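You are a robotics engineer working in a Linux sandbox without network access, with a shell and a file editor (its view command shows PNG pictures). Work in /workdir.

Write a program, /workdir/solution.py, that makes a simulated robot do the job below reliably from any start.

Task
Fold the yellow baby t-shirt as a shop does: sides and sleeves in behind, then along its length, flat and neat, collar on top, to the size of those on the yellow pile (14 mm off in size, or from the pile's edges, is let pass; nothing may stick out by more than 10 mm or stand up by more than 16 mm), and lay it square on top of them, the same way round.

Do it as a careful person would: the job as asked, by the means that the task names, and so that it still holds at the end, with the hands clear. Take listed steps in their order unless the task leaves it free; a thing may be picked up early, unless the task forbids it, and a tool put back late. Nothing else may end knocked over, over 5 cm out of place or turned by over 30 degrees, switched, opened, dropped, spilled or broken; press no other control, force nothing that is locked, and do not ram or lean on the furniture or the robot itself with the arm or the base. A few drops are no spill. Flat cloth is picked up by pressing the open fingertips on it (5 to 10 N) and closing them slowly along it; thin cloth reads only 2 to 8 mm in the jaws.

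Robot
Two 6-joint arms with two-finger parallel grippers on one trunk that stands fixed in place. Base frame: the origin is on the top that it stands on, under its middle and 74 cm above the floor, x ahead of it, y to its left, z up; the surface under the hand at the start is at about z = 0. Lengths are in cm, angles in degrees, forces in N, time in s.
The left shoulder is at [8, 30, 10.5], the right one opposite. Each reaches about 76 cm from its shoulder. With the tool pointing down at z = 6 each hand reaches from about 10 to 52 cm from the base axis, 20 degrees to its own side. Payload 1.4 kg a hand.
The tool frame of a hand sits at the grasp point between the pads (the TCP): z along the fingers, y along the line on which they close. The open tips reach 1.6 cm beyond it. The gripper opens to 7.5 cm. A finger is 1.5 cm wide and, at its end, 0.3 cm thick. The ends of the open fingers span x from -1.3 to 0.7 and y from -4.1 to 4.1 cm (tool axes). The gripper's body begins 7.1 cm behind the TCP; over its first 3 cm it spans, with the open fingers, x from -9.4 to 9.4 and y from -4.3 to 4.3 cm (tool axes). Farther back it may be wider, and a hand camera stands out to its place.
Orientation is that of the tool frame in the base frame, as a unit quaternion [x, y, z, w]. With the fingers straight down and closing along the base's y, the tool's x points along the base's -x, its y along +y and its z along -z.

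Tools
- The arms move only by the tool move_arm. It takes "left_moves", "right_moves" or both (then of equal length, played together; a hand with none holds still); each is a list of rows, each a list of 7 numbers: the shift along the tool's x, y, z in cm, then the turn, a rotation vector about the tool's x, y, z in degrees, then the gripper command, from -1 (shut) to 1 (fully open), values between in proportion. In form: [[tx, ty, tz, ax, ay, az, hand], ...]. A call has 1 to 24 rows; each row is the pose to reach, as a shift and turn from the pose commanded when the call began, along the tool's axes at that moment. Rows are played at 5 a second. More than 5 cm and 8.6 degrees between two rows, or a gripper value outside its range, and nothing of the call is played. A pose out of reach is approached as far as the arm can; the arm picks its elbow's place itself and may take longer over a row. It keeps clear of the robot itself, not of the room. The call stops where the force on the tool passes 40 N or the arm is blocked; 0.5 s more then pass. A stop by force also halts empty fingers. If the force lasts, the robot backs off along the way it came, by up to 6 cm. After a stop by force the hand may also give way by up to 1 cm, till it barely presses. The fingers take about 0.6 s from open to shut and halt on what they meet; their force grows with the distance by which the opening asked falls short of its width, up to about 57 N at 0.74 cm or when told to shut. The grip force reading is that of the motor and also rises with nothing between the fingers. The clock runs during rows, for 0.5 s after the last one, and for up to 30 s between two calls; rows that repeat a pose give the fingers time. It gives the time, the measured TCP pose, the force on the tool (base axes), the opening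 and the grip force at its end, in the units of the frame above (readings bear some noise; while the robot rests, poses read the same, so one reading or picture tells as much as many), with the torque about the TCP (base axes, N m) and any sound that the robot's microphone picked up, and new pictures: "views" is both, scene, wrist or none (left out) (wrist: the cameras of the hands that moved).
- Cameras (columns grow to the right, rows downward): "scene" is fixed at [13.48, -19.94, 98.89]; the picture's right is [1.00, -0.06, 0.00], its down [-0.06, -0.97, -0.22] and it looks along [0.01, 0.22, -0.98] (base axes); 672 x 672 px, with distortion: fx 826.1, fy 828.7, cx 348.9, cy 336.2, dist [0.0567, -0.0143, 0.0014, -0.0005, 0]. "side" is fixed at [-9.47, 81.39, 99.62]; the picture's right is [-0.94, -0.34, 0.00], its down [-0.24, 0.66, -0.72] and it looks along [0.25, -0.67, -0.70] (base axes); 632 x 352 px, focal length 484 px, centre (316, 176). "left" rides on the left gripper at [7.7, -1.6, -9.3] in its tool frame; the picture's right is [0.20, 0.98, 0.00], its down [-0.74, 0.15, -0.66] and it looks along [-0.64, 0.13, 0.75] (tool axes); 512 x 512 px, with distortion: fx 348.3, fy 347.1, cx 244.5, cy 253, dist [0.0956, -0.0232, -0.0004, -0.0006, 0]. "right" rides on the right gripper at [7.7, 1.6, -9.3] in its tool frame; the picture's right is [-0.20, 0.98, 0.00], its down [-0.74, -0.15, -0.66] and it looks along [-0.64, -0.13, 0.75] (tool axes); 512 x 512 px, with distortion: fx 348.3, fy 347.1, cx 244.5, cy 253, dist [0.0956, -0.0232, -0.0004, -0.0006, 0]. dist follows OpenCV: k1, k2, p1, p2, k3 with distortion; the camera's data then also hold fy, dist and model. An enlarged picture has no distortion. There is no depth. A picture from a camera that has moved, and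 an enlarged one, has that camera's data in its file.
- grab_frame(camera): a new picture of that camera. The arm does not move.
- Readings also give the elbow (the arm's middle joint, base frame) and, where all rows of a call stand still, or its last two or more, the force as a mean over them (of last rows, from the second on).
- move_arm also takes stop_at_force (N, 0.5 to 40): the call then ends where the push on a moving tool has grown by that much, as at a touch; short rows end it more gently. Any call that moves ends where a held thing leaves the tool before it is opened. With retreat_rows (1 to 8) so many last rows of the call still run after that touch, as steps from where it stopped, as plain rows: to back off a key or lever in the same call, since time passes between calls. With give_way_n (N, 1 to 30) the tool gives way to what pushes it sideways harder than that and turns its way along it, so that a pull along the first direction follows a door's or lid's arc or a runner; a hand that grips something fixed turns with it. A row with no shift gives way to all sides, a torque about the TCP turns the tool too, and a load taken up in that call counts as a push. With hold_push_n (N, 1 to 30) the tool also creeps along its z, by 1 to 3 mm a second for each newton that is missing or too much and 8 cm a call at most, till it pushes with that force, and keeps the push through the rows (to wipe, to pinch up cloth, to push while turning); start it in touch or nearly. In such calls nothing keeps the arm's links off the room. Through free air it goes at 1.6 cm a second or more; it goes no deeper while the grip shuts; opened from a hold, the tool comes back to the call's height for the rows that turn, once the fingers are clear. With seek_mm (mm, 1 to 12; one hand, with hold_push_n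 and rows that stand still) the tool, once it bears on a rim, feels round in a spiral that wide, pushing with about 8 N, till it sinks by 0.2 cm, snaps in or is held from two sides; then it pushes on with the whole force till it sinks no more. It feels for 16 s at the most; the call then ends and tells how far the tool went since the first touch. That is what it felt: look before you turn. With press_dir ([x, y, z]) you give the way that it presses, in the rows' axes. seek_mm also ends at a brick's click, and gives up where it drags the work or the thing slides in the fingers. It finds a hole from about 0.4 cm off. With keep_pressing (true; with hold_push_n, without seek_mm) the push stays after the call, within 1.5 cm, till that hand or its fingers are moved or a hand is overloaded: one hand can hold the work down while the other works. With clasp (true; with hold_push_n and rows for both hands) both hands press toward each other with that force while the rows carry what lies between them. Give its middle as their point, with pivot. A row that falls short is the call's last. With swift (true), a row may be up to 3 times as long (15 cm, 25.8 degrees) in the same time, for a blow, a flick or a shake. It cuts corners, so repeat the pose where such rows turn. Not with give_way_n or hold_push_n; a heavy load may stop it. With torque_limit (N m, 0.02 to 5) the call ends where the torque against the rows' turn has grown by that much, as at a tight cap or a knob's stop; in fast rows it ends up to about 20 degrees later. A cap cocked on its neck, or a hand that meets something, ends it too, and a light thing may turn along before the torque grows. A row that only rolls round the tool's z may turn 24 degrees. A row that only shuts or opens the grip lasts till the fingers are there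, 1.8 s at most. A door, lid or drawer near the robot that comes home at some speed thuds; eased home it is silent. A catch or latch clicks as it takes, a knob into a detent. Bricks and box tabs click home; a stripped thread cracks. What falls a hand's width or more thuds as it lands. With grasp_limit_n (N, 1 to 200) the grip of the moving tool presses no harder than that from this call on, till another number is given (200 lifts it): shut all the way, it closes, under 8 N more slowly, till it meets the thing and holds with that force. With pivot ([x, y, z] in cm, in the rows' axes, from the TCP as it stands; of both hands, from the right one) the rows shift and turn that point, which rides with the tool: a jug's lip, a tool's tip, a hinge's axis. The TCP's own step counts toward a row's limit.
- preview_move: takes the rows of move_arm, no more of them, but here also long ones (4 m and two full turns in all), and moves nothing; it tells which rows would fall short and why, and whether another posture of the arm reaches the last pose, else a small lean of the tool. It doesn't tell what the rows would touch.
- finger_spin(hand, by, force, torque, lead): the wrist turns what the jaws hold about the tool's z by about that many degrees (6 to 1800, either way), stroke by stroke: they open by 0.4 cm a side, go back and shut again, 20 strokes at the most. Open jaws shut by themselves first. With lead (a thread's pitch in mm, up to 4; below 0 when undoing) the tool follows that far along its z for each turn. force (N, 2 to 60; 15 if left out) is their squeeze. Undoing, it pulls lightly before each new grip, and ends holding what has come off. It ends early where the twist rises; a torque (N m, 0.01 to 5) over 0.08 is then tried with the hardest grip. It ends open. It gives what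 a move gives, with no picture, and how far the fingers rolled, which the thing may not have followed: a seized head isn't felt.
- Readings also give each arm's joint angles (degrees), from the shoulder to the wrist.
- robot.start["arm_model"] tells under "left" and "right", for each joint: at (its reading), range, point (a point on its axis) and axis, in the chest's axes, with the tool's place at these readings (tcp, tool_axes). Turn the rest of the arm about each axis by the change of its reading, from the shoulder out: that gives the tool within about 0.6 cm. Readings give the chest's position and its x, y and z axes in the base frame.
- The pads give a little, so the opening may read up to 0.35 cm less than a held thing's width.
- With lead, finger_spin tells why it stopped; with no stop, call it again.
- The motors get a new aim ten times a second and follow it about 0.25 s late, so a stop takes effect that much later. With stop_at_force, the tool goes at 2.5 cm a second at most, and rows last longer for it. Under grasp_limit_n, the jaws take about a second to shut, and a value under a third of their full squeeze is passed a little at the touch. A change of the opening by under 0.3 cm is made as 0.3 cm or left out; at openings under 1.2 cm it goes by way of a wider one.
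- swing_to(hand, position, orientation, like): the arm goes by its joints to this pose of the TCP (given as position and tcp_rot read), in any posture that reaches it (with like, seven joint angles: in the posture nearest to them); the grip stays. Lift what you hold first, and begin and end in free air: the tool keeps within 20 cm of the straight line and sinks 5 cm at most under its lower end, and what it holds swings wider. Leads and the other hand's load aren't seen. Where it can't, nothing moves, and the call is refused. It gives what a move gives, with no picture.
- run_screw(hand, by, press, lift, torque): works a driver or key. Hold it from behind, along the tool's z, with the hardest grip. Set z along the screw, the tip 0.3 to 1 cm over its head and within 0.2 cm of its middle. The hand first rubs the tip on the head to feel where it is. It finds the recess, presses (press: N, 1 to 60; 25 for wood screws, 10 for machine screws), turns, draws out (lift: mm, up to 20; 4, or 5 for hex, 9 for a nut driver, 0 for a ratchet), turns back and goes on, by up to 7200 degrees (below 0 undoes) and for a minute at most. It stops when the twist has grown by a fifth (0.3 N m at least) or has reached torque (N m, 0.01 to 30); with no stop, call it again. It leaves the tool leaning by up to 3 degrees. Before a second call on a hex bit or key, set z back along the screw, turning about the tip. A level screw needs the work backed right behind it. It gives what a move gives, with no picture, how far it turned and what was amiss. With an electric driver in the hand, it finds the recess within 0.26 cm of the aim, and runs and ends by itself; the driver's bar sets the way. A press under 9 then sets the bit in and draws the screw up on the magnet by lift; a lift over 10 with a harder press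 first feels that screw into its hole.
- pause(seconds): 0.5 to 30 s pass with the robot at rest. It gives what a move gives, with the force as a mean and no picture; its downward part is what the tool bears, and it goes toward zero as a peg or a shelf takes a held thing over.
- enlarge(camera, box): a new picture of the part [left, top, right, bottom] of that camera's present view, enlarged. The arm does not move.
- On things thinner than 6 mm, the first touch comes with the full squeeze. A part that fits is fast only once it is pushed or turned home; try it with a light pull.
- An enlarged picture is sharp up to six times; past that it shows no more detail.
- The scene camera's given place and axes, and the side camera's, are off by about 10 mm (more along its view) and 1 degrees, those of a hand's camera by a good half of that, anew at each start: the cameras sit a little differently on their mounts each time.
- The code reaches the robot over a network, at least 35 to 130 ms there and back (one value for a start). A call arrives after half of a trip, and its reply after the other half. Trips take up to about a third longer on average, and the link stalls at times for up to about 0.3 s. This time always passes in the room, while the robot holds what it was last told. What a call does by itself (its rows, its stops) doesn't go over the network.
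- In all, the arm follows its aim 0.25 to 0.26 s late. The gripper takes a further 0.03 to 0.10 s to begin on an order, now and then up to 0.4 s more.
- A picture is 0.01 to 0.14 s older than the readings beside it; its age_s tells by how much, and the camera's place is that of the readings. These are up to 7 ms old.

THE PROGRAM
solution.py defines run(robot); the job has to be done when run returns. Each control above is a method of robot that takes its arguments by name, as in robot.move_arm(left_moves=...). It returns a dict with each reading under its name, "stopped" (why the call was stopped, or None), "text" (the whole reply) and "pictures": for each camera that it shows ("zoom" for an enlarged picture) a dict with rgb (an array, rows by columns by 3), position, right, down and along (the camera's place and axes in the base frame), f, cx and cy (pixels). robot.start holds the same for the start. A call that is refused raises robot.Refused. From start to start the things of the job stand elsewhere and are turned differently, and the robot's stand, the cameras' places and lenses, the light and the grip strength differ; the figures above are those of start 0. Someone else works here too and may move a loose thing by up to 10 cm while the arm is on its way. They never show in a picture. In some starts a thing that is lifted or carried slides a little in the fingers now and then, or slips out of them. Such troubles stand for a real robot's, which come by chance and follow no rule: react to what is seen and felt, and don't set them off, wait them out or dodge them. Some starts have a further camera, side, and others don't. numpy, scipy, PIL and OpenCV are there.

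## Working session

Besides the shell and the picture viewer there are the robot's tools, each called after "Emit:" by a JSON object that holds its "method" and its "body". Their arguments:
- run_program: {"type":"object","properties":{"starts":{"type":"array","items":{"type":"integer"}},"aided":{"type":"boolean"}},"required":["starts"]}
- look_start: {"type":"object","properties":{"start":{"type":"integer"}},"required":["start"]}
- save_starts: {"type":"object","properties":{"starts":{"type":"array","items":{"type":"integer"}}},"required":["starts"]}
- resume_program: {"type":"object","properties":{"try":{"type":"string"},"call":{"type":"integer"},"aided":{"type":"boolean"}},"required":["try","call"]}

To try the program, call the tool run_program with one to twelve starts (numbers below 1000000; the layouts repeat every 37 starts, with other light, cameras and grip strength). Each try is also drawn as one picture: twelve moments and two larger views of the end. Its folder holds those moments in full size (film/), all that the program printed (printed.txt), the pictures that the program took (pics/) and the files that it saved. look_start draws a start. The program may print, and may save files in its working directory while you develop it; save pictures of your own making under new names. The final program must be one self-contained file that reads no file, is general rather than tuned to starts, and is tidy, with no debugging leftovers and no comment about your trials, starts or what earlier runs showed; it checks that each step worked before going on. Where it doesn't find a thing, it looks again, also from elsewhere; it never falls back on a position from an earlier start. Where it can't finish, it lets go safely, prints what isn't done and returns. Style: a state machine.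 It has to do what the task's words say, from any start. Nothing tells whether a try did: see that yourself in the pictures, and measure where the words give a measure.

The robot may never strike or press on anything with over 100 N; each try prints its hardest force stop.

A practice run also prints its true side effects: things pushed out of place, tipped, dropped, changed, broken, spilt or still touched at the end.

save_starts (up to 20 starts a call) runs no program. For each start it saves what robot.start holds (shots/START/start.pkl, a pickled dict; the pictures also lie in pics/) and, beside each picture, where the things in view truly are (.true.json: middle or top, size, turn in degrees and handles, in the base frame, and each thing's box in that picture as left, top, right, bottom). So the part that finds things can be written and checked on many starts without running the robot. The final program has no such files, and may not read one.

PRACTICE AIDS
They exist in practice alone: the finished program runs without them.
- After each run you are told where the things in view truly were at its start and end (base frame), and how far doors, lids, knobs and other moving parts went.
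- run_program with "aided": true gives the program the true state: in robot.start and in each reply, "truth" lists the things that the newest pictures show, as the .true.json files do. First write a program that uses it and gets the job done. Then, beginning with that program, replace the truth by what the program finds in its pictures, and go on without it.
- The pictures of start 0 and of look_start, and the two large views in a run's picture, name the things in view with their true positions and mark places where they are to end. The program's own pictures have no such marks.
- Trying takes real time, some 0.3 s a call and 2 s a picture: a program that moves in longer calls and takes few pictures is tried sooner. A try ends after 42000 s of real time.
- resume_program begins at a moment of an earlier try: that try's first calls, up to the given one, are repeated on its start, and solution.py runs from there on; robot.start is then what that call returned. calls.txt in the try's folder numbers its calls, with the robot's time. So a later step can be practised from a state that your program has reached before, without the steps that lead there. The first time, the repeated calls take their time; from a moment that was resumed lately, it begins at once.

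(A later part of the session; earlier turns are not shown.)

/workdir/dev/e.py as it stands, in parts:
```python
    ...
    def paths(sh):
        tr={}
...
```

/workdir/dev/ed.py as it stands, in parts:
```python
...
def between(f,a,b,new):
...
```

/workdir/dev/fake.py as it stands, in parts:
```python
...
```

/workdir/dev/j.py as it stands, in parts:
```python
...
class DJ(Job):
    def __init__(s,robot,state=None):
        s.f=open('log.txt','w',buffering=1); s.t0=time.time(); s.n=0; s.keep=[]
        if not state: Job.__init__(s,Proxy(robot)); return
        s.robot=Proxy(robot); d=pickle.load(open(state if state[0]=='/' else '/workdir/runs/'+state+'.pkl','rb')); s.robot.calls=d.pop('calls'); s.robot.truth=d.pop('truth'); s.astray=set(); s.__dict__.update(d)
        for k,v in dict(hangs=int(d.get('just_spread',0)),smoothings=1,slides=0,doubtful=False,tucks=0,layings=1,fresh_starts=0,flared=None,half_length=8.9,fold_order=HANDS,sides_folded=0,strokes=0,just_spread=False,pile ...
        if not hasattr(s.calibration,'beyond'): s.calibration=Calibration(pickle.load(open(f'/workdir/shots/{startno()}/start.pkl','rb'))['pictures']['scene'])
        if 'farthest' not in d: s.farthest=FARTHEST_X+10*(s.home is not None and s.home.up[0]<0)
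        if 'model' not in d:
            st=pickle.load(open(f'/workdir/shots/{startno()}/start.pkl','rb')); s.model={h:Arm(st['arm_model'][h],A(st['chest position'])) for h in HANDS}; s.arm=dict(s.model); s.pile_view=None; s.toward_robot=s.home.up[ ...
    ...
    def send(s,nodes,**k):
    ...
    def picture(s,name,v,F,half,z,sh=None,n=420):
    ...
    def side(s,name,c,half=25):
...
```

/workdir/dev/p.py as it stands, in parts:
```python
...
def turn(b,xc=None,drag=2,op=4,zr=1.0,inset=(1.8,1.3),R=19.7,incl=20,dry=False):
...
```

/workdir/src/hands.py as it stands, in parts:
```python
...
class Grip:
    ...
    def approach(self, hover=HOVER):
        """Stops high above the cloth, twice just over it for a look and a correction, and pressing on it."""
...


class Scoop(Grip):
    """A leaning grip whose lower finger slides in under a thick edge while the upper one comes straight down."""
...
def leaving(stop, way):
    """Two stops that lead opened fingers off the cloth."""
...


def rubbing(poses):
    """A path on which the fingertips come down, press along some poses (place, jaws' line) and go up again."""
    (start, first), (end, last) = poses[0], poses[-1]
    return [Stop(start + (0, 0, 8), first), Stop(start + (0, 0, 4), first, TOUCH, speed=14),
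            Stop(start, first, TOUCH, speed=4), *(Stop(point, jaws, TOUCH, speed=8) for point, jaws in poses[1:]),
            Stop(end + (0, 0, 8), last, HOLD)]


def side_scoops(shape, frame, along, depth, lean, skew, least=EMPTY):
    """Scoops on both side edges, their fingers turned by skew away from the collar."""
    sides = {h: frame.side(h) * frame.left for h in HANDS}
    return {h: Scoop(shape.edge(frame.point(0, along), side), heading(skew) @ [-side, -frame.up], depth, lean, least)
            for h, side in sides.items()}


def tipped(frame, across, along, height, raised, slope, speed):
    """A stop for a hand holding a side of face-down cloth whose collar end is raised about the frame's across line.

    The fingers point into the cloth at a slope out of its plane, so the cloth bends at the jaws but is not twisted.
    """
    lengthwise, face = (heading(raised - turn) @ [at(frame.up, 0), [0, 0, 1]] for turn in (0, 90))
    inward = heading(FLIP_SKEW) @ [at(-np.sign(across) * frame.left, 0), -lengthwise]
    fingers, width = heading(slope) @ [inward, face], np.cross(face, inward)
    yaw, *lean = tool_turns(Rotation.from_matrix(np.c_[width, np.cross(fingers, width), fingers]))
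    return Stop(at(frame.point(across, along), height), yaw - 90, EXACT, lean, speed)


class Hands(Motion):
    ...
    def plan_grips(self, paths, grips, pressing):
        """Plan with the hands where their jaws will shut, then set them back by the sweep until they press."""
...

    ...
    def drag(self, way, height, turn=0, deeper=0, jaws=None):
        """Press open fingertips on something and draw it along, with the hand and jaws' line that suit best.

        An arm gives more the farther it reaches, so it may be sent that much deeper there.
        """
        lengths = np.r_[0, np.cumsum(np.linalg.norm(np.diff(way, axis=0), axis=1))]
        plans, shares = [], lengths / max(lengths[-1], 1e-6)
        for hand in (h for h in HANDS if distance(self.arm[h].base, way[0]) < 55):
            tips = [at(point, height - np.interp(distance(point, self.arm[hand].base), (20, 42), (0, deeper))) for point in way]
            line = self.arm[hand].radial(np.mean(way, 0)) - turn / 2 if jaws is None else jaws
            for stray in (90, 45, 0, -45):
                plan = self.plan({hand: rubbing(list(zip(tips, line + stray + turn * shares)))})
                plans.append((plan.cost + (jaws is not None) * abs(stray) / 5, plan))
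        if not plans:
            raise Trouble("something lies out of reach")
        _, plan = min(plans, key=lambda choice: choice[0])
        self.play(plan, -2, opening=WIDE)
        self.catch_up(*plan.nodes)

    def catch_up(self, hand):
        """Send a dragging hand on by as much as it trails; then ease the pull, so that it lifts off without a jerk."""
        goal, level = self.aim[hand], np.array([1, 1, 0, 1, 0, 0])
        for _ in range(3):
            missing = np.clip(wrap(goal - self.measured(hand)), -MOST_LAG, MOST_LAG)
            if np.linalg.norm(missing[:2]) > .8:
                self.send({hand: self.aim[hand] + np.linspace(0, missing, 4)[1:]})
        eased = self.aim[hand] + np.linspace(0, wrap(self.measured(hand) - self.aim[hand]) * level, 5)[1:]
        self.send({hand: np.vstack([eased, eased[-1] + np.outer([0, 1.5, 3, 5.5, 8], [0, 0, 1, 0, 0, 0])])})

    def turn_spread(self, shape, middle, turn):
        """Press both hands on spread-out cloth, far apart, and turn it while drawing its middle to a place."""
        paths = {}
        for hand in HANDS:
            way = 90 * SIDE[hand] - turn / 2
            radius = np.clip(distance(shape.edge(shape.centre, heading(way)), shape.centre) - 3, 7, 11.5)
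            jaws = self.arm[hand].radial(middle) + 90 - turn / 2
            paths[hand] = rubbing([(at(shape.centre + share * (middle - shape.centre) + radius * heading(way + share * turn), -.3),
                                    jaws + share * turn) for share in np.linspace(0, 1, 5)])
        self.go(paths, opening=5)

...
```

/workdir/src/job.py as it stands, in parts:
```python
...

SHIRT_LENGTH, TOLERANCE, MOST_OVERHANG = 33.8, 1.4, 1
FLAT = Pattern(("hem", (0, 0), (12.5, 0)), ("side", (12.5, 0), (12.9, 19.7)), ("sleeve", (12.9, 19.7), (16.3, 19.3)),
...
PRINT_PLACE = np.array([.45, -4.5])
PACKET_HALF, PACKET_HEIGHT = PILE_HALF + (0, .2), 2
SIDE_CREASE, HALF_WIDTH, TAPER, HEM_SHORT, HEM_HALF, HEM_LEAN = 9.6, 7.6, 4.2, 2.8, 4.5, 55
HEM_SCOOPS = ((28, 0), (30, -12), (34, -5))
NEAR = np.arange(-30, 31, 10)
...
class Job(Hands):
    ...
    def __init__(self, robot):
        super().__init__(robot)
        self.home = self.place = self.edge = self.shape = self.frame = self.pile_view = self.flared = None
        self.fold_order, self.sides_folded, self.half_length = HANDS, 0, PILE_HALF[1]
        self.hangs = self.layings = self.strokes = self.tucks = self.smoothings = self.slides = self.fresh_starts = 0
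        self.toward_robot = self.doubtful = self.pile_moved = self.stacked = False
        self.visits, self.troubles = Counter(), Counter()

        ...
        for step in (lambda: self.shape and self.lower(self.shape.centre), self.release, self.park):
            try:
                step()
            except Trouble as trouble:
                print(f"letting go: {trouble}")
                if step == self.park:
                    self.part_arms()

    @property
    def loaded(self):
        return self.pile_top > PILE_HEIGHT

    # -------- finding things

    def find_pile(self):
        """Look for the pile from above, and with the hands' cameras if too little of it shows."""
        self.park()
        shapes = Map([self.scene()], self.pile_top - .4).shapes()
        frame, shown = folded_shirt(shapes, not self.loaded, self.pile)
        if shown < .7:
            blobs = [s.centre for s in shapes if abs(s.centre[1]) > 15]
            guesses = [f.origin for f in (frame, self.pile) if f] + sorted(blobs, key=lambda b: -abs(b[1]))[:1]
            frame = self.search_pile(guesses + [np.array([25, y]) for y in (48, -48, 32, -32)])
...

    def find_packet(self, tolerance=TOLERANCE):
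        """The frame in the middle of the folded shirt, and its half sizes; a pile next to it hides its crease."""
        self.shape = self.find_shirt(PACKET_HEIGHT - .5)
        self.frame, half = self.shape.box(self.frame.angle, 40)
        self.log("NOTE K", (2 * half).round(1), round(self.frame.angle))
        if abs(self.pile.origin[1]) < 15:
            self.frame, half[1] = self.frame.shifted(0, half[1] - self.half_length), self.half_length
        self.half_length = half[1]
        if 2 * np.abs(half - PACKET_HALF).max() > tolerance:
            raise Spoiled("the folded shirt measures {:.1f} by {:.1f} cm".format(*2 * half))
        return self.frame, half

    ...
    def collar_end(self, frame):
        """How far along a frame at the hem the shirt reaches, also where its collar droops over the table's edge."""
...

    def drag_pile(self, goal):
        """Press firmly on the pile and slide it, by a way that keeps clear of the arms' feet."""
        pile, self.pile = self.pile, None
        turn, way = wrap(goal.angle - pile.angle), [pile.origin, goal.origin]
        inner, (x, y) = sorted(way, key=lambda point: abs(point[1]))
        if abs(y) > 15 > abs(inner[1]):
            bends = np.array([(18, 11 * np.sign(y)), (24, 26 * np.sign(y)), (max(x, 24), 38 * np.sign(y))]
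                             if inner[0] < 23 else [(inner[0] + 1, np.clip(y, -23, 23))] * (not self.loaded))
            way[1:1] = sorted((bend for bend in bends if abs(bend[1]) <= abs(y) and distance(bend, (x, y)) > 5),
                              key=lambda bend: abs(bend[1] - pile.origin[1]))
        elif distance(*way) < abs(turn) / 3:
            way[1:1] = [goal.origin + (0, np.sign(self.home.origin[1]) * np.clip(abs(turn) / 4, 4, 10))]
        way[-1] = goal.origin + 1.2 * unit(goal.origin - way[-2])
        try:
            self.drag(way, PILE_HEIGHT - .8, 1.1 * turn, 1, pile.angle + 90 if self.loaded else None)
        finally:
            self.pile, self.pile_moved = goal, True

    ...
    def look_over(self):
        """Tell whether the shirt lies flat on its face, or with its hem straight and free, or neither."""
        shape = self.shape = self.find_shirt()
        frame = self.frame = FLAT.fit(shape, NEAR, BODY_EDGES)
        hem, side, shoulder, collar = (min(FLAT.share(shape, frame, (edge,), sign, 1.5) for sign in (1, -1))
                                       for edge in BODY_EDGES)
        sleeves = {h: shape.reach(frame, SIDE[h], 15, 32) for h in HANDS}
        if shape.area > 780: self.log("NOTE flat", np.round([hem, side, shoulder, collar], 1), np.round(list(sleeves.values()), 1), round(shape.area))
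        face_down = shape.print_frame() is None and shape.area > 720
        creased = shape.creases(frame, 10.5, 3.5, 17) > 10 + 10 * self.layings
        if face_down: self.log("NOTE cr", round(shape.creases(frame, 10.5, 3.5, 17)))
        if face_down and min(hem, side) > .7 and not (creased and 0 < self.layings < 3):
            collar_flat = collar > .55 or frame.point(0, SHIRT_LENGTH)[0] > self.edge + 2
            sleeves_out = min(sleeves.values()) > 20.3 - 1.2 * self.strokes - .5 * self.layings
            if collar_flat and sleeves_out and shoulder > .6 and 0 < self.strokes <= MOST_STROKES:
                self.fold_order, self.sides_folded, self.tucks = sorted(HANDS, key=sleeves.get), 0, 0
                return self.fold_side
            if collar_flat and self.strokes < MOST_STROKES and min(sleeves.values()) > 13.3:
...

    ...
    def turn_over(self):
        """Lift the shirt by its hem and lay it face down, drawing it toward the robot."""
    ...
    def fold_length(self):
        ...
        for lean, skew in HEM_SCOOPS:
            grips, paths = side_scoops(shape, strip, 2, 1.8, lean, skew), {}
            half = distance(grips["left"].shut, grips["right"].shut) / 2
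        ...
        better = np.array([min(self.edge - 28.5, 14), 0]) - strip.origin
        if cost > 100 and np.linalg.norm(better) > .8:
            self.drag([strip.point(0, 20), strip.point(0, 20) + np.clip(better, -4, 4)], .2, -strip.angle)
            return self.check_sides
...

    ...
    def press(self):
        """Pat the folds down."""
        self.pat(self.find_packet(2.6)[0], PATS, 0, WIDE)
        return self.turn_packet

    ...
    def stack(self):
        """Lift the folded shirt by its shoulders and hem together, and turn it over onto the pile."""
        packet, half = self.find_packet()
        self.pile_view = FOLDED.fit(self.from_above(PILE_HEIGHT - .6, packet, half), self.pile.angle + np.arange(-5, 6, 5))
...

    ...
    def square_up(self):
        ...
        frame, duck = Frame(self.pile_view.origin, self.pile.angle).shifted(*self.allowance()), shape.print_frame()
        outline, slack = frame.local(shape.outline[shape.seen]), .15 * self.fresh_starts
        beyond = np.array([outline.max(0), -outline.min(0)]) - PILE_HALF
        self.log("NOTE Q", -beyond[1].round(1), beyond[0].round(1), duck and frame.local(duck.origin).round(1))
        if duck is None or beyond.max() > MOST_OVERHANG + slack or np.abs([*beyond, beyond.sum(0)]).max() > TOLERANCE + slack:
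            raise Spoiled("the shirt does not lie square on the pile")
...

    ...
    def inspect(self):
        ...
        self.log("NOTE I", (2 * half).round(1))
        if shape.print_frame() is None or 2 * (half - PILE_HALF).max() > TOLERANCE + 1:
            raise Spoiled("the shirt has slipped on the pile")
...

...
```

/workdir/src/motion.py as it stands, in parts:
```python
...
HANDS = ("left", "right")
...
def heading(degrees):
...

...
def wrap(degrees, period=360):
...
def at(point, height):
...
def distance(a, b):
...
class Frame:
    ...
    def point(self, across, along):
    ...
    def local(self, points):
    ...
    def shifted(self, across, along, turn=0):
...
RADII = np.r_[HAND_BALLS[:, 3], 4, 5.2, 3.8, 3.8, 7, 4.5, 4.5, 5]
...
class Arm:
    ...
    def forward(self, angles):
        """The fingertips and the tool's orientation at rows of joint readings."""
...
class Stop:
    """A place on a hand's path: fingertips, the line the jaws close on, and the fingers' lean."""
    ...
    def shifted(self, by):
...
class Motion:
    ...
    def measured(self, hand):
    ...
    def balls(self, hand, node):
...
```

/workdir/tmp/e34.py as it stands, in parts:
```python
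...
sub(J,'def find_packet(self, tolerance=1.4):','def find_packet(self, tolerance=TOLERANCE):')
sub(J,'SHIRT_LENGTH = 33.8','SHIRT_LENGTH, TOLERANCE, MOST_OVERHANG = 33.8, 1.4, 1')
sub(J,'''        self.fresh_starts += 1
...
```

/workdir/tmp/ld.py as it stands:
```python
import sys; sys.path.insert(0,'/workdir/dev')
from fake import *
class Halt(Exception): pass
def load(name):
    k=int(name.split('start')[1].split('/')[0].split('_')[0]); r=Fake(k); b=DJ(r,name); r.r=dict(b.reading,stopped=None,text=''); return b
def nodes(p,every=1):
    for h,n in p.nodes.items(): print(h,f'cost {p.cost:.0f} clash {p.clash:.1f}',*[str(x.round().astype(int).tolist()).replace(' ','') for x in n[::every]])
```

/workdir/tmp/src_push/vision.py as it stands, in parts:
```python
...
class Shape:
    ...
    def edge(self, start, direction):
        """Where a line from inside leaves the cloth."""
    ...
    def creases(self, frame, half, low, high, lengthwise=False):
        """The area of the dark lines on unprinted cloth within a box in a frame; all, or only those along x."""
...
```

View /workdir/tmp/a.jpg

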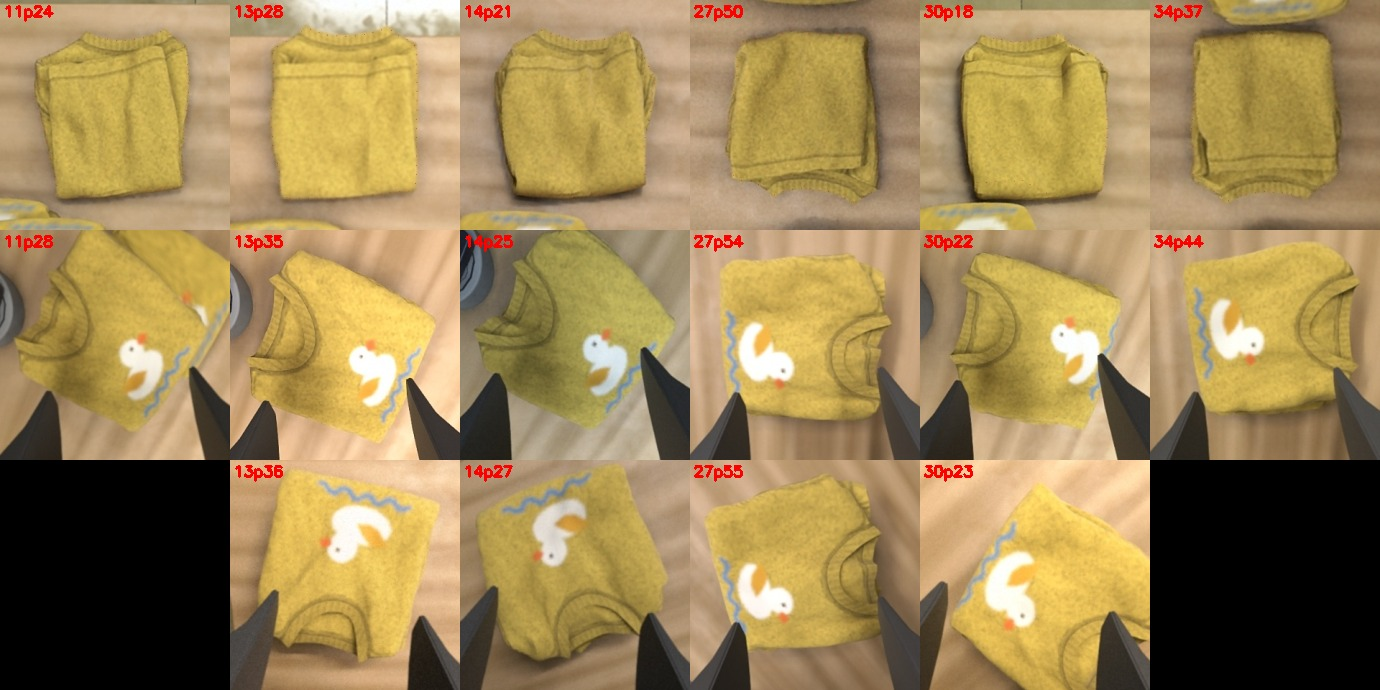

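```bash
cd /workdir; cat > tmp/d23.py <<'E'
from ld import *
for name in sys.argv[1:]:
    b=load(name); shape=b.shape; strip=STRIP.fit(shape,NEAR,stretch=.2); top=b.collar_end(strip); print(name,strip.origin.round(1),round(strip.angle),b.edge)
    for lean,skew in HEM_SCOOPS:
      out=[]
      for back,roll in ((0,180),(1,180),(0,160),(1,160)):
        grips={h:side_scoops(shape,strip,2,1.8,lean,skew+back*SIDE[h]*strip.angle)[h] for h in HANDS}; paths={}
        half=distance(grips["left"].shut,grips["right"].shut)/2
        for hand,grip in grips.items():
            end=strip.point(SIDE[hand]*min(half,HEM_HALF),top-HEM_SHORT-2); inward=-SIDE[hand]*strip.left
            paths[hand]=grip.approach(2.5)+[Stop(at(grip.shut,1),grip.jaws,STEADY,grip.lean,speed=9)]
            paths[hand]+=arc(grip.shut,end,grip.jaws,.6,2.6,lean=HEM_LEAN*inward,roll=roll*SIDE[hand]); paths[hand]+=leaving(paths[hand][-1],-2.2*inward)
        p=b.plan_grips(paths,grips,3); out.append(f'{p.cost:.0f}/{p.clash:.1f}')
        if (lean,back,roll)==(28,0,180) and name==sys.argv[1]: nodes(p); print([round(g.jaws) for g in grips.values()])
      print(lean,skew,*out)
E
cd tmp/dry && export PYTHONPATH=$PYTHONPATH:/workdir/tmp; (python3 ../d23.py 130_start11/fold_length_413 > o0.txt 2>&1 & python3 ../d23.py 130_start11/fold_length_402 2>&1 | grep -v '^left\|^right' > o1.txt; wait); cat o0.txt o1.txt; cd /workdir; grep -h '^hem' runs/130_*/log.txt runs/120_*/log.txt | awk '{printf "%s/%s ", $4,$5; if (NR%3==0) printf "| "}'
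```

```text
130_start11/fold_length_413 [15.  -1.9] 11 50
right cost 1153 clash 99.0 [15,-50,14,-81,9,-2] [20,-49,14,-61,8,-2] [24,-45,13,-55,7,-1] [28,-41,13,-50,6,-1] [30,-35,12,-45,5,-1] [30,-29,11,-40,4,-1] [29,-23,11,-35,3,-1] [27,-18,10,-30,2,0] [23,-13,9,-24,1,0] [18,-9,9,-19,0,0] [18,-9,6,-4,-3,14] [18,-9,3,11,-5,28] [18,-9,3,11,-5,28] [18,-9,0,11,-5,28] [18,-7,1,11,-5,28] [19,-7,3,-7,-8,41] [20,-7,6,-25,-10,54] [24,-6,7,-43,-10,54] [27,-5,9,-61,-10,54] [31,-4,9,-79,-10,54] [35,-3,9,-82,-18,54] [38,-2,8,-100,-26,62] [41,-2,7,-118,-26,78] [44,-1,3,-169,-10,86] [44,-3,3,-184,-10,86] [44,-4,6,-184,-1,86] [44,-5,9,-199,9,78]
left cost 1153 clash 99.0 [33,-5,4,11,0,0] [30,-3,6,-19,0,0] [28,-3,6,-34,0,0] [26,-2,6,-49,0,0] [24,-1,7,-64,0,0] [23,0,7,-79,0,0] [21,1,8,-109,0,-8] [19,2,8,-139,0,-8] [17,3,8,-169,0,-16] [16,4,9,-184,0,-16] [16,4,6,-169,3,-22] [16,4,3,-169,5,-28] [16,4,3,-169,5,-28] [16,4,0,-169,5,-28] [16,3,1,-169,5,-28] [17,3,3,-151,8,-41] [19,3,5,-133,10,-54] [22,4,7,-115,10,-54] [25,5,9,-97,10,-54] [29,5,9,-79,10,-54] [33,6,9,-61,10,-54] [36,7,8,-43,10,-54] [40,7,7,-25,10,-54] [42,8,3,11,10,-54] [42,10,3,11,10,-54] [42,11,6,11,9,-46] [41,11,9,11,7,-38]
[-79, 101]
28 0 1153/99.0 1150/99.0 67/0.6 1146/99.0
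30 -12 123/1.4 14/-1.1 123/1.4 13/-1.1
34 -5 1106/99.0 18/-0.8 104/1.6 18/-0.8
130_start11/fold_length_402 [16.  -2.7] 7 50
[-83, 97]
28 0 1151/99.0 1099/99.0 65/0.9 132/2.6
30 -12 40/-0.3 17/-0.9 40/-0.3 16/-0.9
34 -5 1111/99.0 34/-0.3 99/1.7 34/-0.3
1114/99 23/-0.9 1104/99 | 1109/99 76/0.7 1119/99 | 1146/99 1109/99 1124/99 | 1141/99 136/1.7 1114/99 | 1141/99 127/1.5 1127/99 | 1145/99 113/1.3 1132/99 | 1143/99 131/1.6 1125/99 | 1142/99 142/1.7 1120/99 | 1141/99 155/1.9 1125/99 | 1148/99 16/-0.9 1109/99 | 18/-0.9 19/-0.7 17/-1.4 | 88/0.9 20/-1.2 20/-1.0 | 1176/99 25/-1.0 1190/99 | 1120/99 15/-0.9 31/-0.4 | 49/0.2 17/-1.3 16/-1.3 | 17/-1.3 17/-1.5 17/-1.2 | 16/-1.3 16/-1.1 17/-0.9 | 19/-1.0 20/-1.1 19/-1.4 | 1117/99 29/-0.6 34/-0.7 | 77/0.7 20/-1.0 19/-0.9 | 1125/99 17/-1.1 50/0.3 | 1067/99 14/-1.3 14/-1.2 | 68/0.6 13/-1.3 13/-1.1 | 49/1.1 75/1.6 44/1.0 | 16/-1.3 19/-1.3 16/-1.4 | 1148/99 22/-1.2 32/-0.6 | 
```

```bash
cd /workdir; awk '/^STATE turn_over call 92/{f=1} /^STATE look_over/{f=0} f' runs/130_start14/log.txt | sed -E 's/t=[0-9]+ w=[0-9]+ //; s/ +/ /g' | cut -c1-170 | head -14; sed -n 75,185p src/motion.py; grep -l 'blocked' runs/11[3-9]_*/log.txt runs/120_*/log.txt | while read f; do echo $f $(grep -o 'blocked ([^)]*)' $f | sort | uniq -c); done
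```

```text
STATE turn_over call 92
 plan cost=32 clash=-1.4
 #93 |l [15.7 11.2 2.2] d=[ 0.1 -0.1 0. ] [-91. 0. 0.] o=3.95 f=1.5 |r [15.5 -9.7 2.4] d=[-0.1 0. 0.2] [89. 0. 24.] o=3.95 f=2.4
REG left [ 0.4 -0.5] 1.0
OFFSET left [-0.37 0.5 ]
REG right [-1.6 -0.6] 0.3
OFFSET right [0. 0.]
 plan cost=26 clash=-1.1
 #95 |l [15.4 11.8 0.2] d=[ 0.1 -0.1 1. ] [-91. 0. 0.] o=3.95 f=12.4 |r [16.1 -8.6 0.4] d=[0.5 1.1 1.2] [89. 0. 24.] o=3.95 f=8.7
 #96 |l [16.5 11.8 0.2] d=[ 0.3 -0. 1. ] [-91. 0. 0.] o=0.23 f=11.8 |r [17.2 -8.3 0.4] d=[0.6 1.5 1.2] [89. 0. 24.] o=0.23 f=8.4
PINCH calls 1 ('l', 0.23) ('r', 0.23)
 #97 |l [17.4 12.2 2.5] d=[0. 0. 0.] [-91. 1. 1.] o=0.19 f=0.9 |r [17.3 -9.4 2.6] d=[0. 0. 0.] [90. 5. 18.] o=0.23 f=-0.1
TROUBLE stopped in row 3 (right hand): the arm was blocked (forearm on the other arm); the commanded pose is now the measured one
 #98 |l [17.3 12.2 2.5] d=[-0. -0.1 -0. ] [-91. 1. 1.] o=2.51 f=0.5 |r [17.3 -9.4 2.6] d=[ 0. -0. -0.] [90. 5. 18.] o=2.51 f=0.0
                       [-2.5, 0, -10, 4], [8.7, -1.8, -12.4, 1.6], [-4.6, 0, -17, 4.2]])
RADII = np.r_[HAND_BALLS[:, 3], 4, 5.2, 3.8, 3.8, 7, 4.5, 4.5, 5]
# Capsules (end, end, radius) round the left half of the robot's fixed parts.
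BODY = (((.8, 0, 0), (-.3, 0, 5.7), 5.4), ((-.3, 0, 5.7), (-9, 0, 39), 3.2),
        ((6, 30, 0), (6, 30, 11.8), 6.5), ((5.5, 23.6, 3.5), (5.5, 36.4, 3.5), 5.4))
FARTHEST_X = 55.5


def tool_rotation(turns):
    """Tool orientations from rows of (yaw, lean of the fingers along x, along y)."""
    yaw, along_x, along_y = np.radians(np.atleast_2d(turns)).T
    zero = 0 * yaw
    return (Rotation.from_rotvec(np.c_[along_y, -along_x, zero])
            * Rotation.from_rotvec(np.c_[zero, zero, yaw]) * DOWN)


def tool_turns(rotation):
    """The inverse of tool_rotation."""
    fingers = rotation.apply([0, 0, 1])
    lean = np.degrees(np.arccos(np.clip(-fingers[2], -1, 1))) * unit(fingers[:2])
    upright = (tool_rotation([0, *lean])[0] * DOWN.inv()).inv() * rotation
    return np.r_[bearing(-upright.apply([1, 0, 0])), lean]


def turn_between(nodes, others):
    """The angle that the tool would turn through from each node to the other, at its fastest rate."""
    shares = np.linspace(0, 1, 5)[:, None, None]
    rotations = [tool_rotation(turns[:, 3:]) for turns in nodes + shares * (others - nodes)]
    return 4 * np.degrees(np.max([(a.inv() * b).magnitude() for a, b in zip(rotations, rotations[1:])], 0))


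def body_gap(balls):
    centres = balls[..., :9, :].copy()
    centres[..., 1] = np.abs(centres[..., 1])
    gap = np.inf
    for start, end, radius in BODY:
        axis = np.subtract(end, start)
        share = np.clip((centres - start) @ axis / (axis @ axis), 0, 1)
        apart = np.linalg.norm(centres - start - share[..., None] * axis, axis=-1)
        gap = np.minimum(gap, (apart - radius - RADII[:9]).min((-1, -2)))
    return gap


def rear_gap(balls):
    """Clearance of forearm, elbow and upper arm from the unseen space behind the arms' outer sides."""
    x, y, z = np.moveaxis(balls[..., 9:, :], -1, 0)
    beyond = np.stack([.92 * (x - 3) + .4 * z, 44 - np.abs(y), z - 28])
    return (np.linalg.norm(np.maximum(beyond, 0), axis=0) + np.minimum(beyond.max(0), 0) - RADII[9:]).min(-1)


def arm_gap(balls, others):
    squares = (balls ** 2).sum(-1)[..., None] + (others ** 2).sum(-1)[:, None] - 2 * balls @ others.transpose(0, 2, 1)
    return (np.sqrt(np.maximum(squares, 0)) - RADII[:, None] - RADII).min((-1, -2, -3))


class Arm:
    """Closed-form kinematics of one arm, whose joints may stand at offsets from their readings."""

    def __init__(self, model, chest):
        joints = [0, 1, 3, 4, 5, 6]
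        self.point, self.axis = (np.array(model["point"]) + chest)[joints], np.array(model["axis"])[joints]
        self.range, self.at = np.array(model["range"])[joints], np.array(model["at"])[joints]
        axes, point, axis = np.array(model["tool_axes"]).T, self.point, self.axis
        self.tip, self.rotation = np.array(model["tcp"]) + chest + axes @ TIP, Rotation.from_matrix(axes)
        wrist = point[5] + axis[5] * ((point[4] - point[5]) @ axis[5])
        self.base, self.wrist = point[0][:2], axes.T @ (wrist - self.tip) * [1, 0, 1]
        chain = np.array([[distance(p[:2], self.base), p[2]] for p in (*point[1:4], wrist)])
        self.shoulder, self.links = chain[0], np.linalg.norm(np.diff(chain, axis=0), axis=1)
        self.sign = np.round([axis[0][2], 1, 1, 1, axis[4][0], axis[5][2]])
        self.zero, self.offsets, self.shift = np.zeros(6), np.zeros(6), np.zeros(3)
        self.zero = self.at - self.solve(self.tip, axes[None])[0][0]

    def with_errors(self, errors):
        """This arm with six joint offsets, and with its fingertips off by the other three errors at the first pose."""
        arm = copy.copy(self)
        arm.offsets = errors[:6]
        arm.shift = self.tip + errors[6:] - arm.forward(self.at[None])[0][0]
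        return arm

    def forward(self, angles):
        """The fingertips and the tool's orientation at rows of joint readings."""
        tip, rotation = self.tip, self.rotation
        for point, axis, change in zip(self.point[::-1], self.axis[::-1], (angles + self.offsets - self.at).T[::-1]):
            turn = Rotation.from_rotvec(np.outer(change, axis), degrees=True)
            tip, rotation = point + turn.apply(tip - point), turn * rotation
        return tip + self.shift, rotation

    def radial(self, point):
        return bearing(np.asarray(point)[..., :2] - self.base)

    def solve(self, tip, axes):
        """Joint readings, their least margin to a limit, and the balls round the arm."""
        upper, fore, last = self.links
        wrist = tip - self.shift + axes @ self.wrist
        reach = np.linalg.norm(wrist[:, :2] - self.base, axis=1)
        out = (wrist[:, :2] - self.base) / reach[:, None]
        fingers = axes[:, :, 2]
        sideways = fingers[:, 1] * out[:, 0] - fingers[:, 0] * out[:, 1]
        pitch = np.arctan2(fingers[:, 2], (fingers[:, :2] * out).sum(1))
        pitch -= 2 * np.pi * (pitch > np.pi / 2)
        knuckle = np.c_[reach - last * np.cos(pitch), wrist[:, 2] - last * np.sin(pitch)]
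        span = knuckle - self.shoulder
        cosine = ((span ** 2).sum(1) - upper ** 2 - fore ** 2) / (2 * upper * fore)
        bend = np.arccos(np.clip(cosine, -1, 1))
        rise = np.arctan2(span[:, 1], span[:, 0]) + np.arctan2(fore * np.sin(bend), upper + fore * np.cos(bend))
        normal = np.c_[-np.sin(pitch)[:, None] * out, np.cos(pitch)]
        roll = np.arctan2(-(axes[:, :, 1] * normal).sum(1), -(axes[:, :, 0] * normal).sum(1))
        angles = np.degrees(np.c_[np.arctan2(out[:, 1], out[:, 0]), -rise, bend, rise - bend - pitch,
                                  np.arcsin(np.clip(sideways, -1, 1)), roll]) * self.sign + self.zero - self.offsets
        margin = np.minimum(angles - self.range[:, 0], self.range[:, 1] - angles).min(1)
        margin = np.minimum.reduce([margin, 300 * (.995 - np.abs(cosine)), 4 * (reach - 5)])
runs/116_start31/log.txt 1 blocked (arm near the robot's body)
runs/117_start1/log.txt 1 blocked (forearm on something outside)
runs/117_start6/log.txt 1 blocked (upper arm on something outside)
runs/118_start14/log.txt
runs/118_start7/log.txt 3 blocked (arm near the other arm)
```

```bash
cd /workdir; sed -n 186,200p src/motion.py; grep -n -A32 '^def arm_errors' src/vision.py | cut -d- -f2- ; cat > tmp/d24.py <<'E'
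from ld import *
import glob
b=load('130_start14/turn_over_92')
n={'left':np.array([16.2,11.8,-.8,-91,0,0.]),'right':np.array([16.6,-9.8,-.8,89,0,24.])}
B={h:b.balls(h,n[h]) for h in HANDS}
for k in (0,1):
    G=np.linalg.norm(B['right'][k][:,None]-B['left'][k],axis=-1)-RADII[:,None]-RADII; i,j=np.unravel_index(G.argmin(),G.shape); print(k,G.min().round(1),i,j,B['right'][k][i].round(1),B['left'][k][j].round(1))
for r in sorted(glob.glob('/workdir/runs/130_*/survey_53.pkl')):
    d=pickle.load(open(r,'rb')); print(r[-16:-14],*[(d['arm'][h].offsets.round(1).tolist(),(d['arm'][h].forward(d['arm'][h].at[None])[0][0]-d['arm'][h].tip).round(1).tolist()) for h in HANDS])
E
cd tmp/dry && export PYTHONPATH=$PYTHONPATH:/workdir/tmp; python3 ../d24.py | sed 's/, /,/g'; cd /workdir; for s in 14 30; do grep -h '^REG' runs/130_start$s/log.txt | sed -E 's/REG (.)[a-z]* /\1/; s/ +/ /g' | tr '\n' ' '; echo; done
```

```text
        elbow = self.shoulder + upper * np.c_[np.cos(rise), np.sin(rise)]
        shoulder, elbow, knuckle = (np.c_[self.base + p[:, :1] * out, p[:, 1]]
                                    for p in (0 * elbow + self.shoulder, elbow, knuckle))
        hand = tip[..., None, :] + (axes @ (HAND_BALLS[:, :3] * [1, np.sign(self.base[1]), 1]).T).transpose(0, 2, 1)
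        links = [wrist + 6 * normal, knuckle, .7 * knuckle + .3 * elbow, .4 * knuckle + .6 * elbow, elbow,
                 .7 * elbow + .3 * shoulder, .45 * elbow + .55 * shoulder, .2 * elbow + .8 * shoulder]
        return angles, margin, np.concatenate([hand, np.stack(links, 1)], 1)


# ---------------------------------------------------------------- planning and moving

# Weights on straying from the wished yaw, lean along the jaws' line and lean across it, and on swapping the fingers.
FREE, LOOSE, HOLD, STEADY = (0, .1, .1, 0), (.1, .1, .1, 0), (1, .4, .4, 0), (1, 1, 1, 0)
EXACT, AIMED, TOUCH, LEVEL = (3, 6, 6, 0), (20, 40, 40, 500), (4, 80, 4, 0), (150, 200, 400, 0)
YAW_STEPS, LEAN_STEPS = np.arange(-180, 180, 15.), np.arange(-40, 41, 8.)
149:def arm_errors(model, view, joints, pixels):
    """The errors of an arm that best explain where its fingertips were sighted, and how many sightings agree."""
    def misses(errors):
        tips, rotations = model.with_errors(errors).forward(joints)
        return (view.pixels(tips + rotations.apply(SIGHTED_POINT)) - pixels) / 2

    errors = optimize.least_squares(lambda e: np.r_[np.arcsinh(misses(e).ravel()), e / USUAL_ERRORS], np.zeros(9)).x
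    return errors, np.sum(np.linalg.norm(misses(errors), axis=1) < 3)


def fingertip_pixel(view, expected):
    """The point of the dark finger that reaches up into a wrist picture near the expected pixel."""
    left, top = np.maximum(np.round(expected).astype(int) - [45, 45], 0)
    patch = cv2.GaussianBlur(view.rgb[top:top + 130, left:left + 90].max(2), (0, 0), 1)
    dark = patch < (np.percentile(patch[:40], 30) + np.percentile(patch[90:], 15)) / 2
    parts = ndimage.label(dark)[0]
    rows, columns = np.nonzero(parts == np.argmax(np.bincount(parts[-1], minlength=2)[1:]) + 1)
    if len(rows) < 400 or rows.min() < 3:
        return None
    return np.array([left + columns[rows <= rows.min() + 2].mean(), top + rows.min()])


def mount_error(view, position, rotation, opening):
    """How far a wrist camera sits from its given place, in its own axes, told by the fingertips."""
    tips = position + rotation.apply((FINGER_POINT + [0, opening / 2, 0]) * [[1, 1, 1], [1, -1, 1]])
    seen = [fingertip_pixel(view, pixel) for pixel in view.pixels(tips)] if view.sees(tips) else [None]
    if any(pixel is None for pixel in seen):
        return None
    fit = optimize.least_squares(lambda shift: np.r_[
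        (view.pixels(tips - shift @ view.axes) - seen).ravel() / 2, shift / .6], np.zeros(3))
    return fit.x if fit.cost < 15 else None


0 3.5 7 7 [18.4 -8.6 20.1] [20.4  2.4 17.3]
1 4.2 7 7 [18.7 -8.5 20.5] [20.5  3.  16.9]
11 ([-0.2,-0.0,0.2,2.9,-1.5,-0.9],[-0.0,-0.1,-0.1]) ([0.0,0.2,0.0,-1.8,-0.3,-1.3],[-0.1,0.0,-0.1])
13 ([-0.1,-0.1,-0.0,-2.0,-0.0,-0.7],[0.0,-0.1,-0.1]) ([0.3,-0.0,0.2,0.4,0.7,-0.2],[-0.0,-0.0,-0.0])
14 ([0.7,0.2,-0.3,-2.9,1.9,-1.8],[-0.1,-0.0,-0.0]) ([0.6,0.0,0.2,2.6,1.5,-0.6],[-0.1,0.0,-0.1])
27 ([-0.1,0.1,-0.3,-2.4,-0.4,-1.3],[0.0,-0.1,-0.0]) ([-0.1,0.1,0.2,0.7,-1.2,-0.6],[-0.1,-0.0,-0.0])
30 ([0.6,0.4,0.6,-0.2,-1.6,-0.2],[-0.2,-0.0,-0.2]) ([0.9,-0.1,0.6,-0.8,1.9,-1.7],[-0.3,0.3,-0.2])
34 ([0.2,-0.0,0.1,-0.4,-0.1,0.3],[-0.0,0.0,-0.0]) ([-0.2,-0.0,0.1,0.6,0.5,-0.7],[0.0,0.1,-0.1])
l[ 0.6 -0.7] 1.0 r[ 0.5 -0.2] 0.91 l[0. 0.] 0 r[-0. -0.2] 0.75 l[ 0.4 -0.5] 1.0 r[-1.6 -0.6] 0.3 l[ 0.5 -0.4] 0.88 r[-1.6 1. ] 0.37 l[-2.4 1.7] 0.57 r[ 1.1 -2. ] 0.3 
l[ 0.1 -0.4] 1.0 r[-0.2 0.1] 0.98 l[-0.1 0.1] 1.0 r[-0.3 0.2] 1.0 l[ 0.4 -1.8] 0.65 r[ 0.2 -0.3] 0.73 r[-0.5 0.8] 1.0 l[-0.2 -0.1] 1.0 l[ 0.4 -0.6] 1.0 
```

```bash
cd /workdir; cat > tmp/d24.py <<'E'
from ld import *
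import glob
b=load('130_start14/turn_over_92')
def gap(n):
    B={h:b.balls(h,np.array(n[h],float)) for h in HANDS}; k=0
    G=np.linalg.norm(B['right'][k][:,None]-B['left'][k],axis=-1)-RADII[:,None]-RADII
    return [(G.flat[m].round(1).item(),*map(int,np.unravel_index(m,G.shape))) for m in np.argsort(G,None)[:2]]
print(gap({'left':[17.4,12.2,2.5,-91,1,1],'right':[17.3,-9.4,2.6,90,5,18]}))
b.confirm=lambda s:None; b.offset=lambda h,s:np.array([-.37,.5])*(h=='left'); b.pinch=lambda g:None
b.turn_over(); p=b.last
for i in range(9): print(*[p.nodes[h][i].round().astype(int).tolist() for h in HANDS],gap({h:p.nodes[h][i] for h in HANDS}))
E
cd tmp/dry && export PYTHONPATH=$PYTHONPATH:/workdir/tmp; python3 ../d24.py | sed 's/, /,/g'; cd /workdir; sed -n '93,99p' runs/130_start14/calls.txt | cut -c1-200; ls runs/130_start14/pics | grep -n 'left.png' | head -5 | tr '\n' ' '
```

```text
[(2.0,7,7),(4.2,2,7)]
[16,11,2,-91,0,0] [16,-10,2,89,0,24] [(2.9,7,7),(4.8,2,7)]
[15,11,2,-91,0,0] [16,-10,2,89,0,24] [(2.8,7,7),(4.8,2,7)]
[15,11,-1,-91,0,0] [16,-10,-1,89,0,24] [(2.8,7,7),(4.8,2,7)]
[17,11,3,-91,0,0] [18,-10,3,89,0,24] [(3.2,7,7),(5.0,2,7)]
[18,11,7,-91,0,0] [19,-10,7,89,0,24] [(3.4,7,7),(5.0,2,7)]
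[22,11,10,-91,3,-2] [22,-10,10,89,3,18] [(2.8,7,7),(5.7,2,7)]
[26,12,13,-90,6,-4] [26,-11,13,90,6,12] [(2.3,7,7),(5.7,3,3)]
[29,12,16,-90,9,-5] [30,-11,16,90,9,13] [(4.7,7,7),(6.7,3,3)]
[33,12,19,-90,20,-7] [34,-11,19,90,12,15] [(6.9,7,7),(7.9,3,3)]
93 212.1 s move_arm
94 212.2 s grab_frame
95 215.5 s move_arm
96 216.7 s move_arm
97 217.9 s move_arm
98 219.2 s move_arm
99 220.2 s move_arm
2:000_left.png 64:065_left.png 72:077_left.png 80:091_left.png 90:109_left.png 
```

```bash
cd /workdir && cat > tmp/e36.py <<'E'
import sys; sys.path.insert(0,'/workdir/dev'); from ed import *
between(H,'        eased = self.aim[hand]','    def turn_spread','''        slack = wrap(self.measured(hand) - self.aim[hand]) * (MOST_LAG > 0)
        self.send({hand: self.aim[hand] + np.linspace(0, slack, 5)[1:]})
        self.go({hand: [Stop(self.aim[hand][:3] + (0, 0, rise), self.aim[hand][3] + 90, firm, self.aim[hand][4:], 12)
                        for rise, firm in ((4, TOUCH), (9, HOLD))]})

''')
sub(H,'goal, level = self.aim[hand], np.array([1, 1, 0, 1, 0, 0])','goal = self.aim[hand]')
sub(H,'def rubbing(poses):','def rubbing(poses, clear=4):')
sub(H,'[Stop(start + (0, 0, 8), first), Stop(start + (0, 0, 4), first, TOUCH, speed=14),','[Stop(start + (0, 0, clear + 4), first), Stop(start + (0, 0, clear), first, TOUCH, speed=14),')
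sub(H,'rubbing(list(zip(tips, line + stray + turn * shares)))','rubbing(list(zip(tips, line + stray + turn * shares)), 4 + 1.5 * deeper)')
sub(J,'self.drag(way, PILE_HEIGHT - .8,','self.drag(way, self.pile_top - 2.7,')
between(H,'def side_scoops','def tipped','''def side_scoops(shape, frame, along, depth, lean, skew, least=EMPTY, turn=0):
    """Scoops on both side edges, their fingers turned by skew away from the collar, and both alike by turn."""
    axes = frame.shifted(0, 0, turn)
    return {h: Scoop(shape.edge(frame.point(0, along), frame.side(h) * frame.left),
                     heading(skew) @ [-frame.side(h) * axes.left, -axes.up], depth, lean, least) for h in HANDS}


''')
sub(J,'side_scoops(shape, strip, 2, 1.8, lean, skew), {}','side_scoops(shape, strip, 2, 1.8, lean, skew, turn=-strip.angle), {}')
sub(J,'HEM_SCOOPS = ((28, 0), (30, -12), (34, -5))','HEM_SCOOPS = ((28, 0), (30, -12), (34, -5), (30, -22))')
sub(J,'''        if cost > 100 and np.linalg.norm(better) > .8:
            self.drag([strip.point(0, 20), strip.point(0, 20) + np.clip(better, -4, 4)], .2, -strip.angle)''','''        if cost > 100 and np.linalg.norm(better) > .8 and self.nudges < 2:
            self.nudges += 1
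            self.drag([strip.point(0, 20), strip.point(0, 20) + np.clip(better, -4, 4)], -.3, -strip.angle)''')
sub(J,'self.tucks = self.smoothings = self.slides = self.fresh_starts = 0','self.tucks = self.nudges = 0\n        self.smoothings = self.slides = self.fresh_starts = 0')
sub(J,'''                self.fold_order, self.sides_folded, self.tucks = sorted(HANDS, key=sleeves.get), 0, 0
''','''                self.fold_order = sorted(HANDS, key=sleeves.get)
                self.sides_folded = self.tucks = self.nudges = 0
''')
sub(D,'slides=0,','slides=0,nudges=0,')
sub(J,'= 9.6, 7.6, 4.2, 2.8, 4.5, 55','= 9.45, 7.45, 4.2, 2.8, 4.5, 55')
sub(J,'PILE_HALF + (0, .2), 2','PILE_HALF + (-.25, .2), 2')
sub(J,'SHIRT_LENGTH, TOLERANCE, MOST_OVERHANG = 33.8, 1.4, 1','SHIRT_LENGTH = 33.8')
sub(J,'def find_packet(self, tolerance=TOLERANCE):','def find_packet(self, slack=0):')
sub(J,'if 2 * np.abs(half - PACKET_HALF).max() > tolerance:','if 2 * np.abs(half - PACKET_HALF).max() > self.tolerance + slack:')
sub(J,'self.find_packet(2.6)','self.find_packet(1.3)')
sub(J,'packet, half = self.find_packet()','packet, half = self.find_packet(.4)')
sub(J,'outline, slack = frame.local(shape.outline[shape.seen]), .15 * self.fresh_starts','outline = frame.local(shape.outline[shape.seen])')
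sub(J,'beyond.max() > MOST_OVERHANG + slack or np.abs([*beyond, beyond.sum(0)]).max() > TOLERANCE + slack','max(beyond.max() + .2, np.abs([*beyond, beyond.sum(0)]).max()) > self.tolerance + .15')
sub(J,'.max() > TOLERANCE + 1:','.max() > self.tolerance + .6:')
sub(J,'''    # -------- finding things
''','''    @property
    def tolerance(self):
        """How far a size or an edge may be off; less is asked with each fresh start."""
        return 1.3 + .15 * self.fresh_starts

    # -------- finding things
''')
sub(M,'''    return (np.sqrt(np.maximum(squares, 0)) - RADII[:, None] - RADII).min((-1, -2, -3))''','''    return (np.sqrt(np.maximum(squares, 0)) - OUTER_RADII[:, None] - OUTER_RADII).min((-1, -2, -3))''')
sub(M,'''# Capsules (end''','''# Between the two arms, the corners of the wrist motors count too.
OUTER_RADII = RADII + .7 * (np.arange(len(RADII)) == len(HAND_BALLS))
# Capsules (end''')
E
python3 tmp/e36.py; cat > tmp/d25.py <<'E'
from ld import *
import glob
T=[]
for f in ['118_start14/turn_packet*','120_start2/start_over*','120_start4/start_over*','130_start34/start_over_162*']:
    d=pickle.load(open(sorted(glob.glob('/workdir/runs/'+f))[-1],'rb')); t=d['truth']; t=t['things'] if isinstance(t,dict) else t
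    print(f,round(d['shape'].creases(d['frame'],5.5,-7.3,3)),[(x['top_z'],x['centre'][2]) for x in t if x['name'].startswith('yellow b')])
    DJ.picture(None,'/workdir/tmp/c',d['shape'].map.view,d['frame'],11,1.5,n=260); T.append(cv2.imread('/workdir/tmp/c.jpg'))
cv2.imwrite('/workdir/tmp/a.jpg',np.hstack(T))
E
cd tmp/dry && export PYTHONPATH=$PYTHONPATH:/workdir/tmp; python3 ../d25.py; (timeout 500 python3 ../d13.py 130 'stack|turn_over' > o0.txt 2>&1 & timeout 500 python3 ../d13.py 130 'fold_length' > o1.txt 2>&1; wait); cat o0.txt o1.txt | sed -E 's/(turn_over|fold_length)_//g; s/ > (look_over|check_length|check_stack)//g'
```

```text
118_start14/turn_packet* 14 [(5.2, 1.2)]
120_start2/start_over* 20 [(4.4, 1.3)]
120_start4/start_over* 18 [(4.1, 1.2)]
130_start34/start_over_162* 21 [(4.7, 1.2)]
11/stack_213 29 -0.9 | 11/110 42 -0.7 | 11/135 34 -1.2 | 11/335 38 -0.5 | 11/350 43 -1.4 | 11/85 24 -1.2 | 13/stack_263 29 -1.0 | 13/100 51 -1.1 | 13/120 37 -0.6 | 13/152 25 -1.4 | 13/173 35 -1.1 | 13/85 37 -0.7 | 14/stack_187 32 -1.3 | 14/113 45 -0.9 | 14/77 27 -1.2 | 14/92 38 -0.7 | 27/stack_208 64 -1.2 | 27/stack_461 65 -1.0 | 27/100 51 -0.8 | 27/115 56 -1.2 | 27/339 27 -1.1 | 27/358 25 -1.2 | 27/384 35 -1.2 | 27/77 30 -0.7 | 30/stack_173 31 -1.1 | 30/78 40 -1.2 | 30/93 54 -1.3 | 34/stack_332 51 -1.0 | 34/stack_349 53 -0.6 | 34/222 26 -1.3 | 34/489 31 -1.0 | 34/510 40 -1.0 | 34/79 37 -1.5 | 34/95 49 -1.2 | 11/178 15 -1.0 | 11/402 17 -0.9 | 11/413 14 -1.1 | 11/424 12 -1.3 | 11/434 13 -1.3 | 11/444 11 -1.3 | 11/454 11 -1.3 | 11/464 11 -1.3 | 11/474 11 -1.2 | 13/225 18 -0.4 | 14/151 22 -0.7 | 27/171 22 -1.0 | 27/422 24 -0.7 | 30/140 18 -1.0 | 34/142 17 -1.3 | 34/270 19 -1.1 | 
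```

View /workdir/tmp/a.jpg

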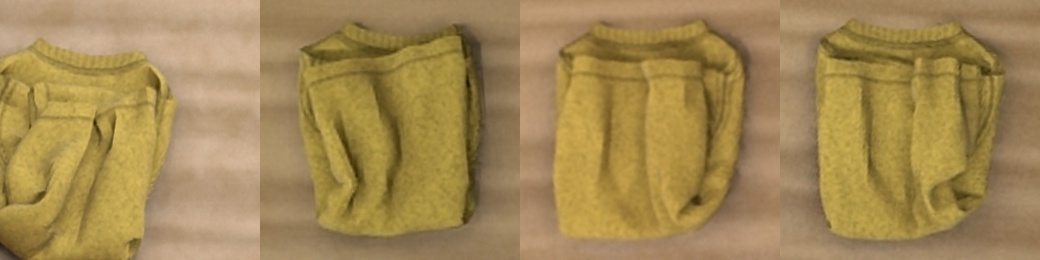

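```bash
cd /workdir && cat > dev/hem.py <<'E'
import sys,glob,re,cv2,numpy as np
T=[]
for run in sys.argv[1:]:
  for r in sorted(glob.glob(f'/workdir/runs/{run}_*')):
    st=''; tucks=''; cr=last=first=''; 
    for l in open(r+'/log.txt'):
        w=l.split()
        if l.startswith('STATE'):
            st=w[1]
            if st=='look_over': tucks=first=''
            if st=='tuck_hem': tucks+=last
            if st=='fold_length': call=w[3]
        if re.match('NOTE [lr] ',l): last=w[1]; first=first or last
        if l.startswith('NOTE cr') and st=='look_over': cr=w[2]
        if st=='fold_length':
            if l.startswith('SHIRT'): n=int(w[1]); top0=w[3:4]
            if l.startswith('  #'): prev=l
            if l.startswith('PINCH'): p=re.findall(r'[\d.]+(?=\))',l); yaw=re.findall(r'\] \[\s*(-?\d+)',prev)
        if st=='turn_packet' and l.startswith('SHIRT') and call:
            top=float(w[3][4:]) if len(w)>3 else 0
            print(r.split('/')[-1].replace('_start',':'),call,'p',n,'1st',first,'tuck',tucks or '-','cr',cr,*top0,*p,'yaw',(int(yaw[0])+90)%180-90,(int(yaw[1])+90)%180-90,'->',top,'BAD'*(top>4)); call=0
            if top>4: T.append(cv2.imread(f'{r}/p{n:02d}.jpg')[50:-40,110:-110])
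cv2.imwrite('/workdir/tmp/a.jpg',cv2.resize(np.hstack(T),None,fx=1.2,fy=1.2))
E
python3 dev/hem.py 117 118 120 130
```

```text
117:1 124 p 15 1st l tuck - cr  top=2.7 0.51 0.52 yaw -1 -1 -> 3.2 
117:10 122 p 10 1st r tuck - cr  top=3.1 0.46 0.43 yaw 12 -12 -> 3.7 
117:16 128 p 10 1st l tuck l cr  top=3.0 0.18 0.37 yaw 15 -9 -> 4.4 BAD
117:29 114 p 9 1st l tuck - cr  top=2.6 0.31 0.49 yaw 16 -8 -> 3.8 Traceback (most recent call last):
  File "/workdir/dev/hem.py", line 21, in <module>
    print(r.split('/')[-1].replace('_start',':'),call,'p',n,'1st',first,'tuck',tucks or '-','cr',cr,*top0,*p,'yaw',(int(yaw[0])+90)%180-90,(int(yaw[1])+90)%180-90,'->',top,'BAD'*(top>4)); call=0
                                                                                                                                                ~~~^^^
IndexError: list index out of range
```

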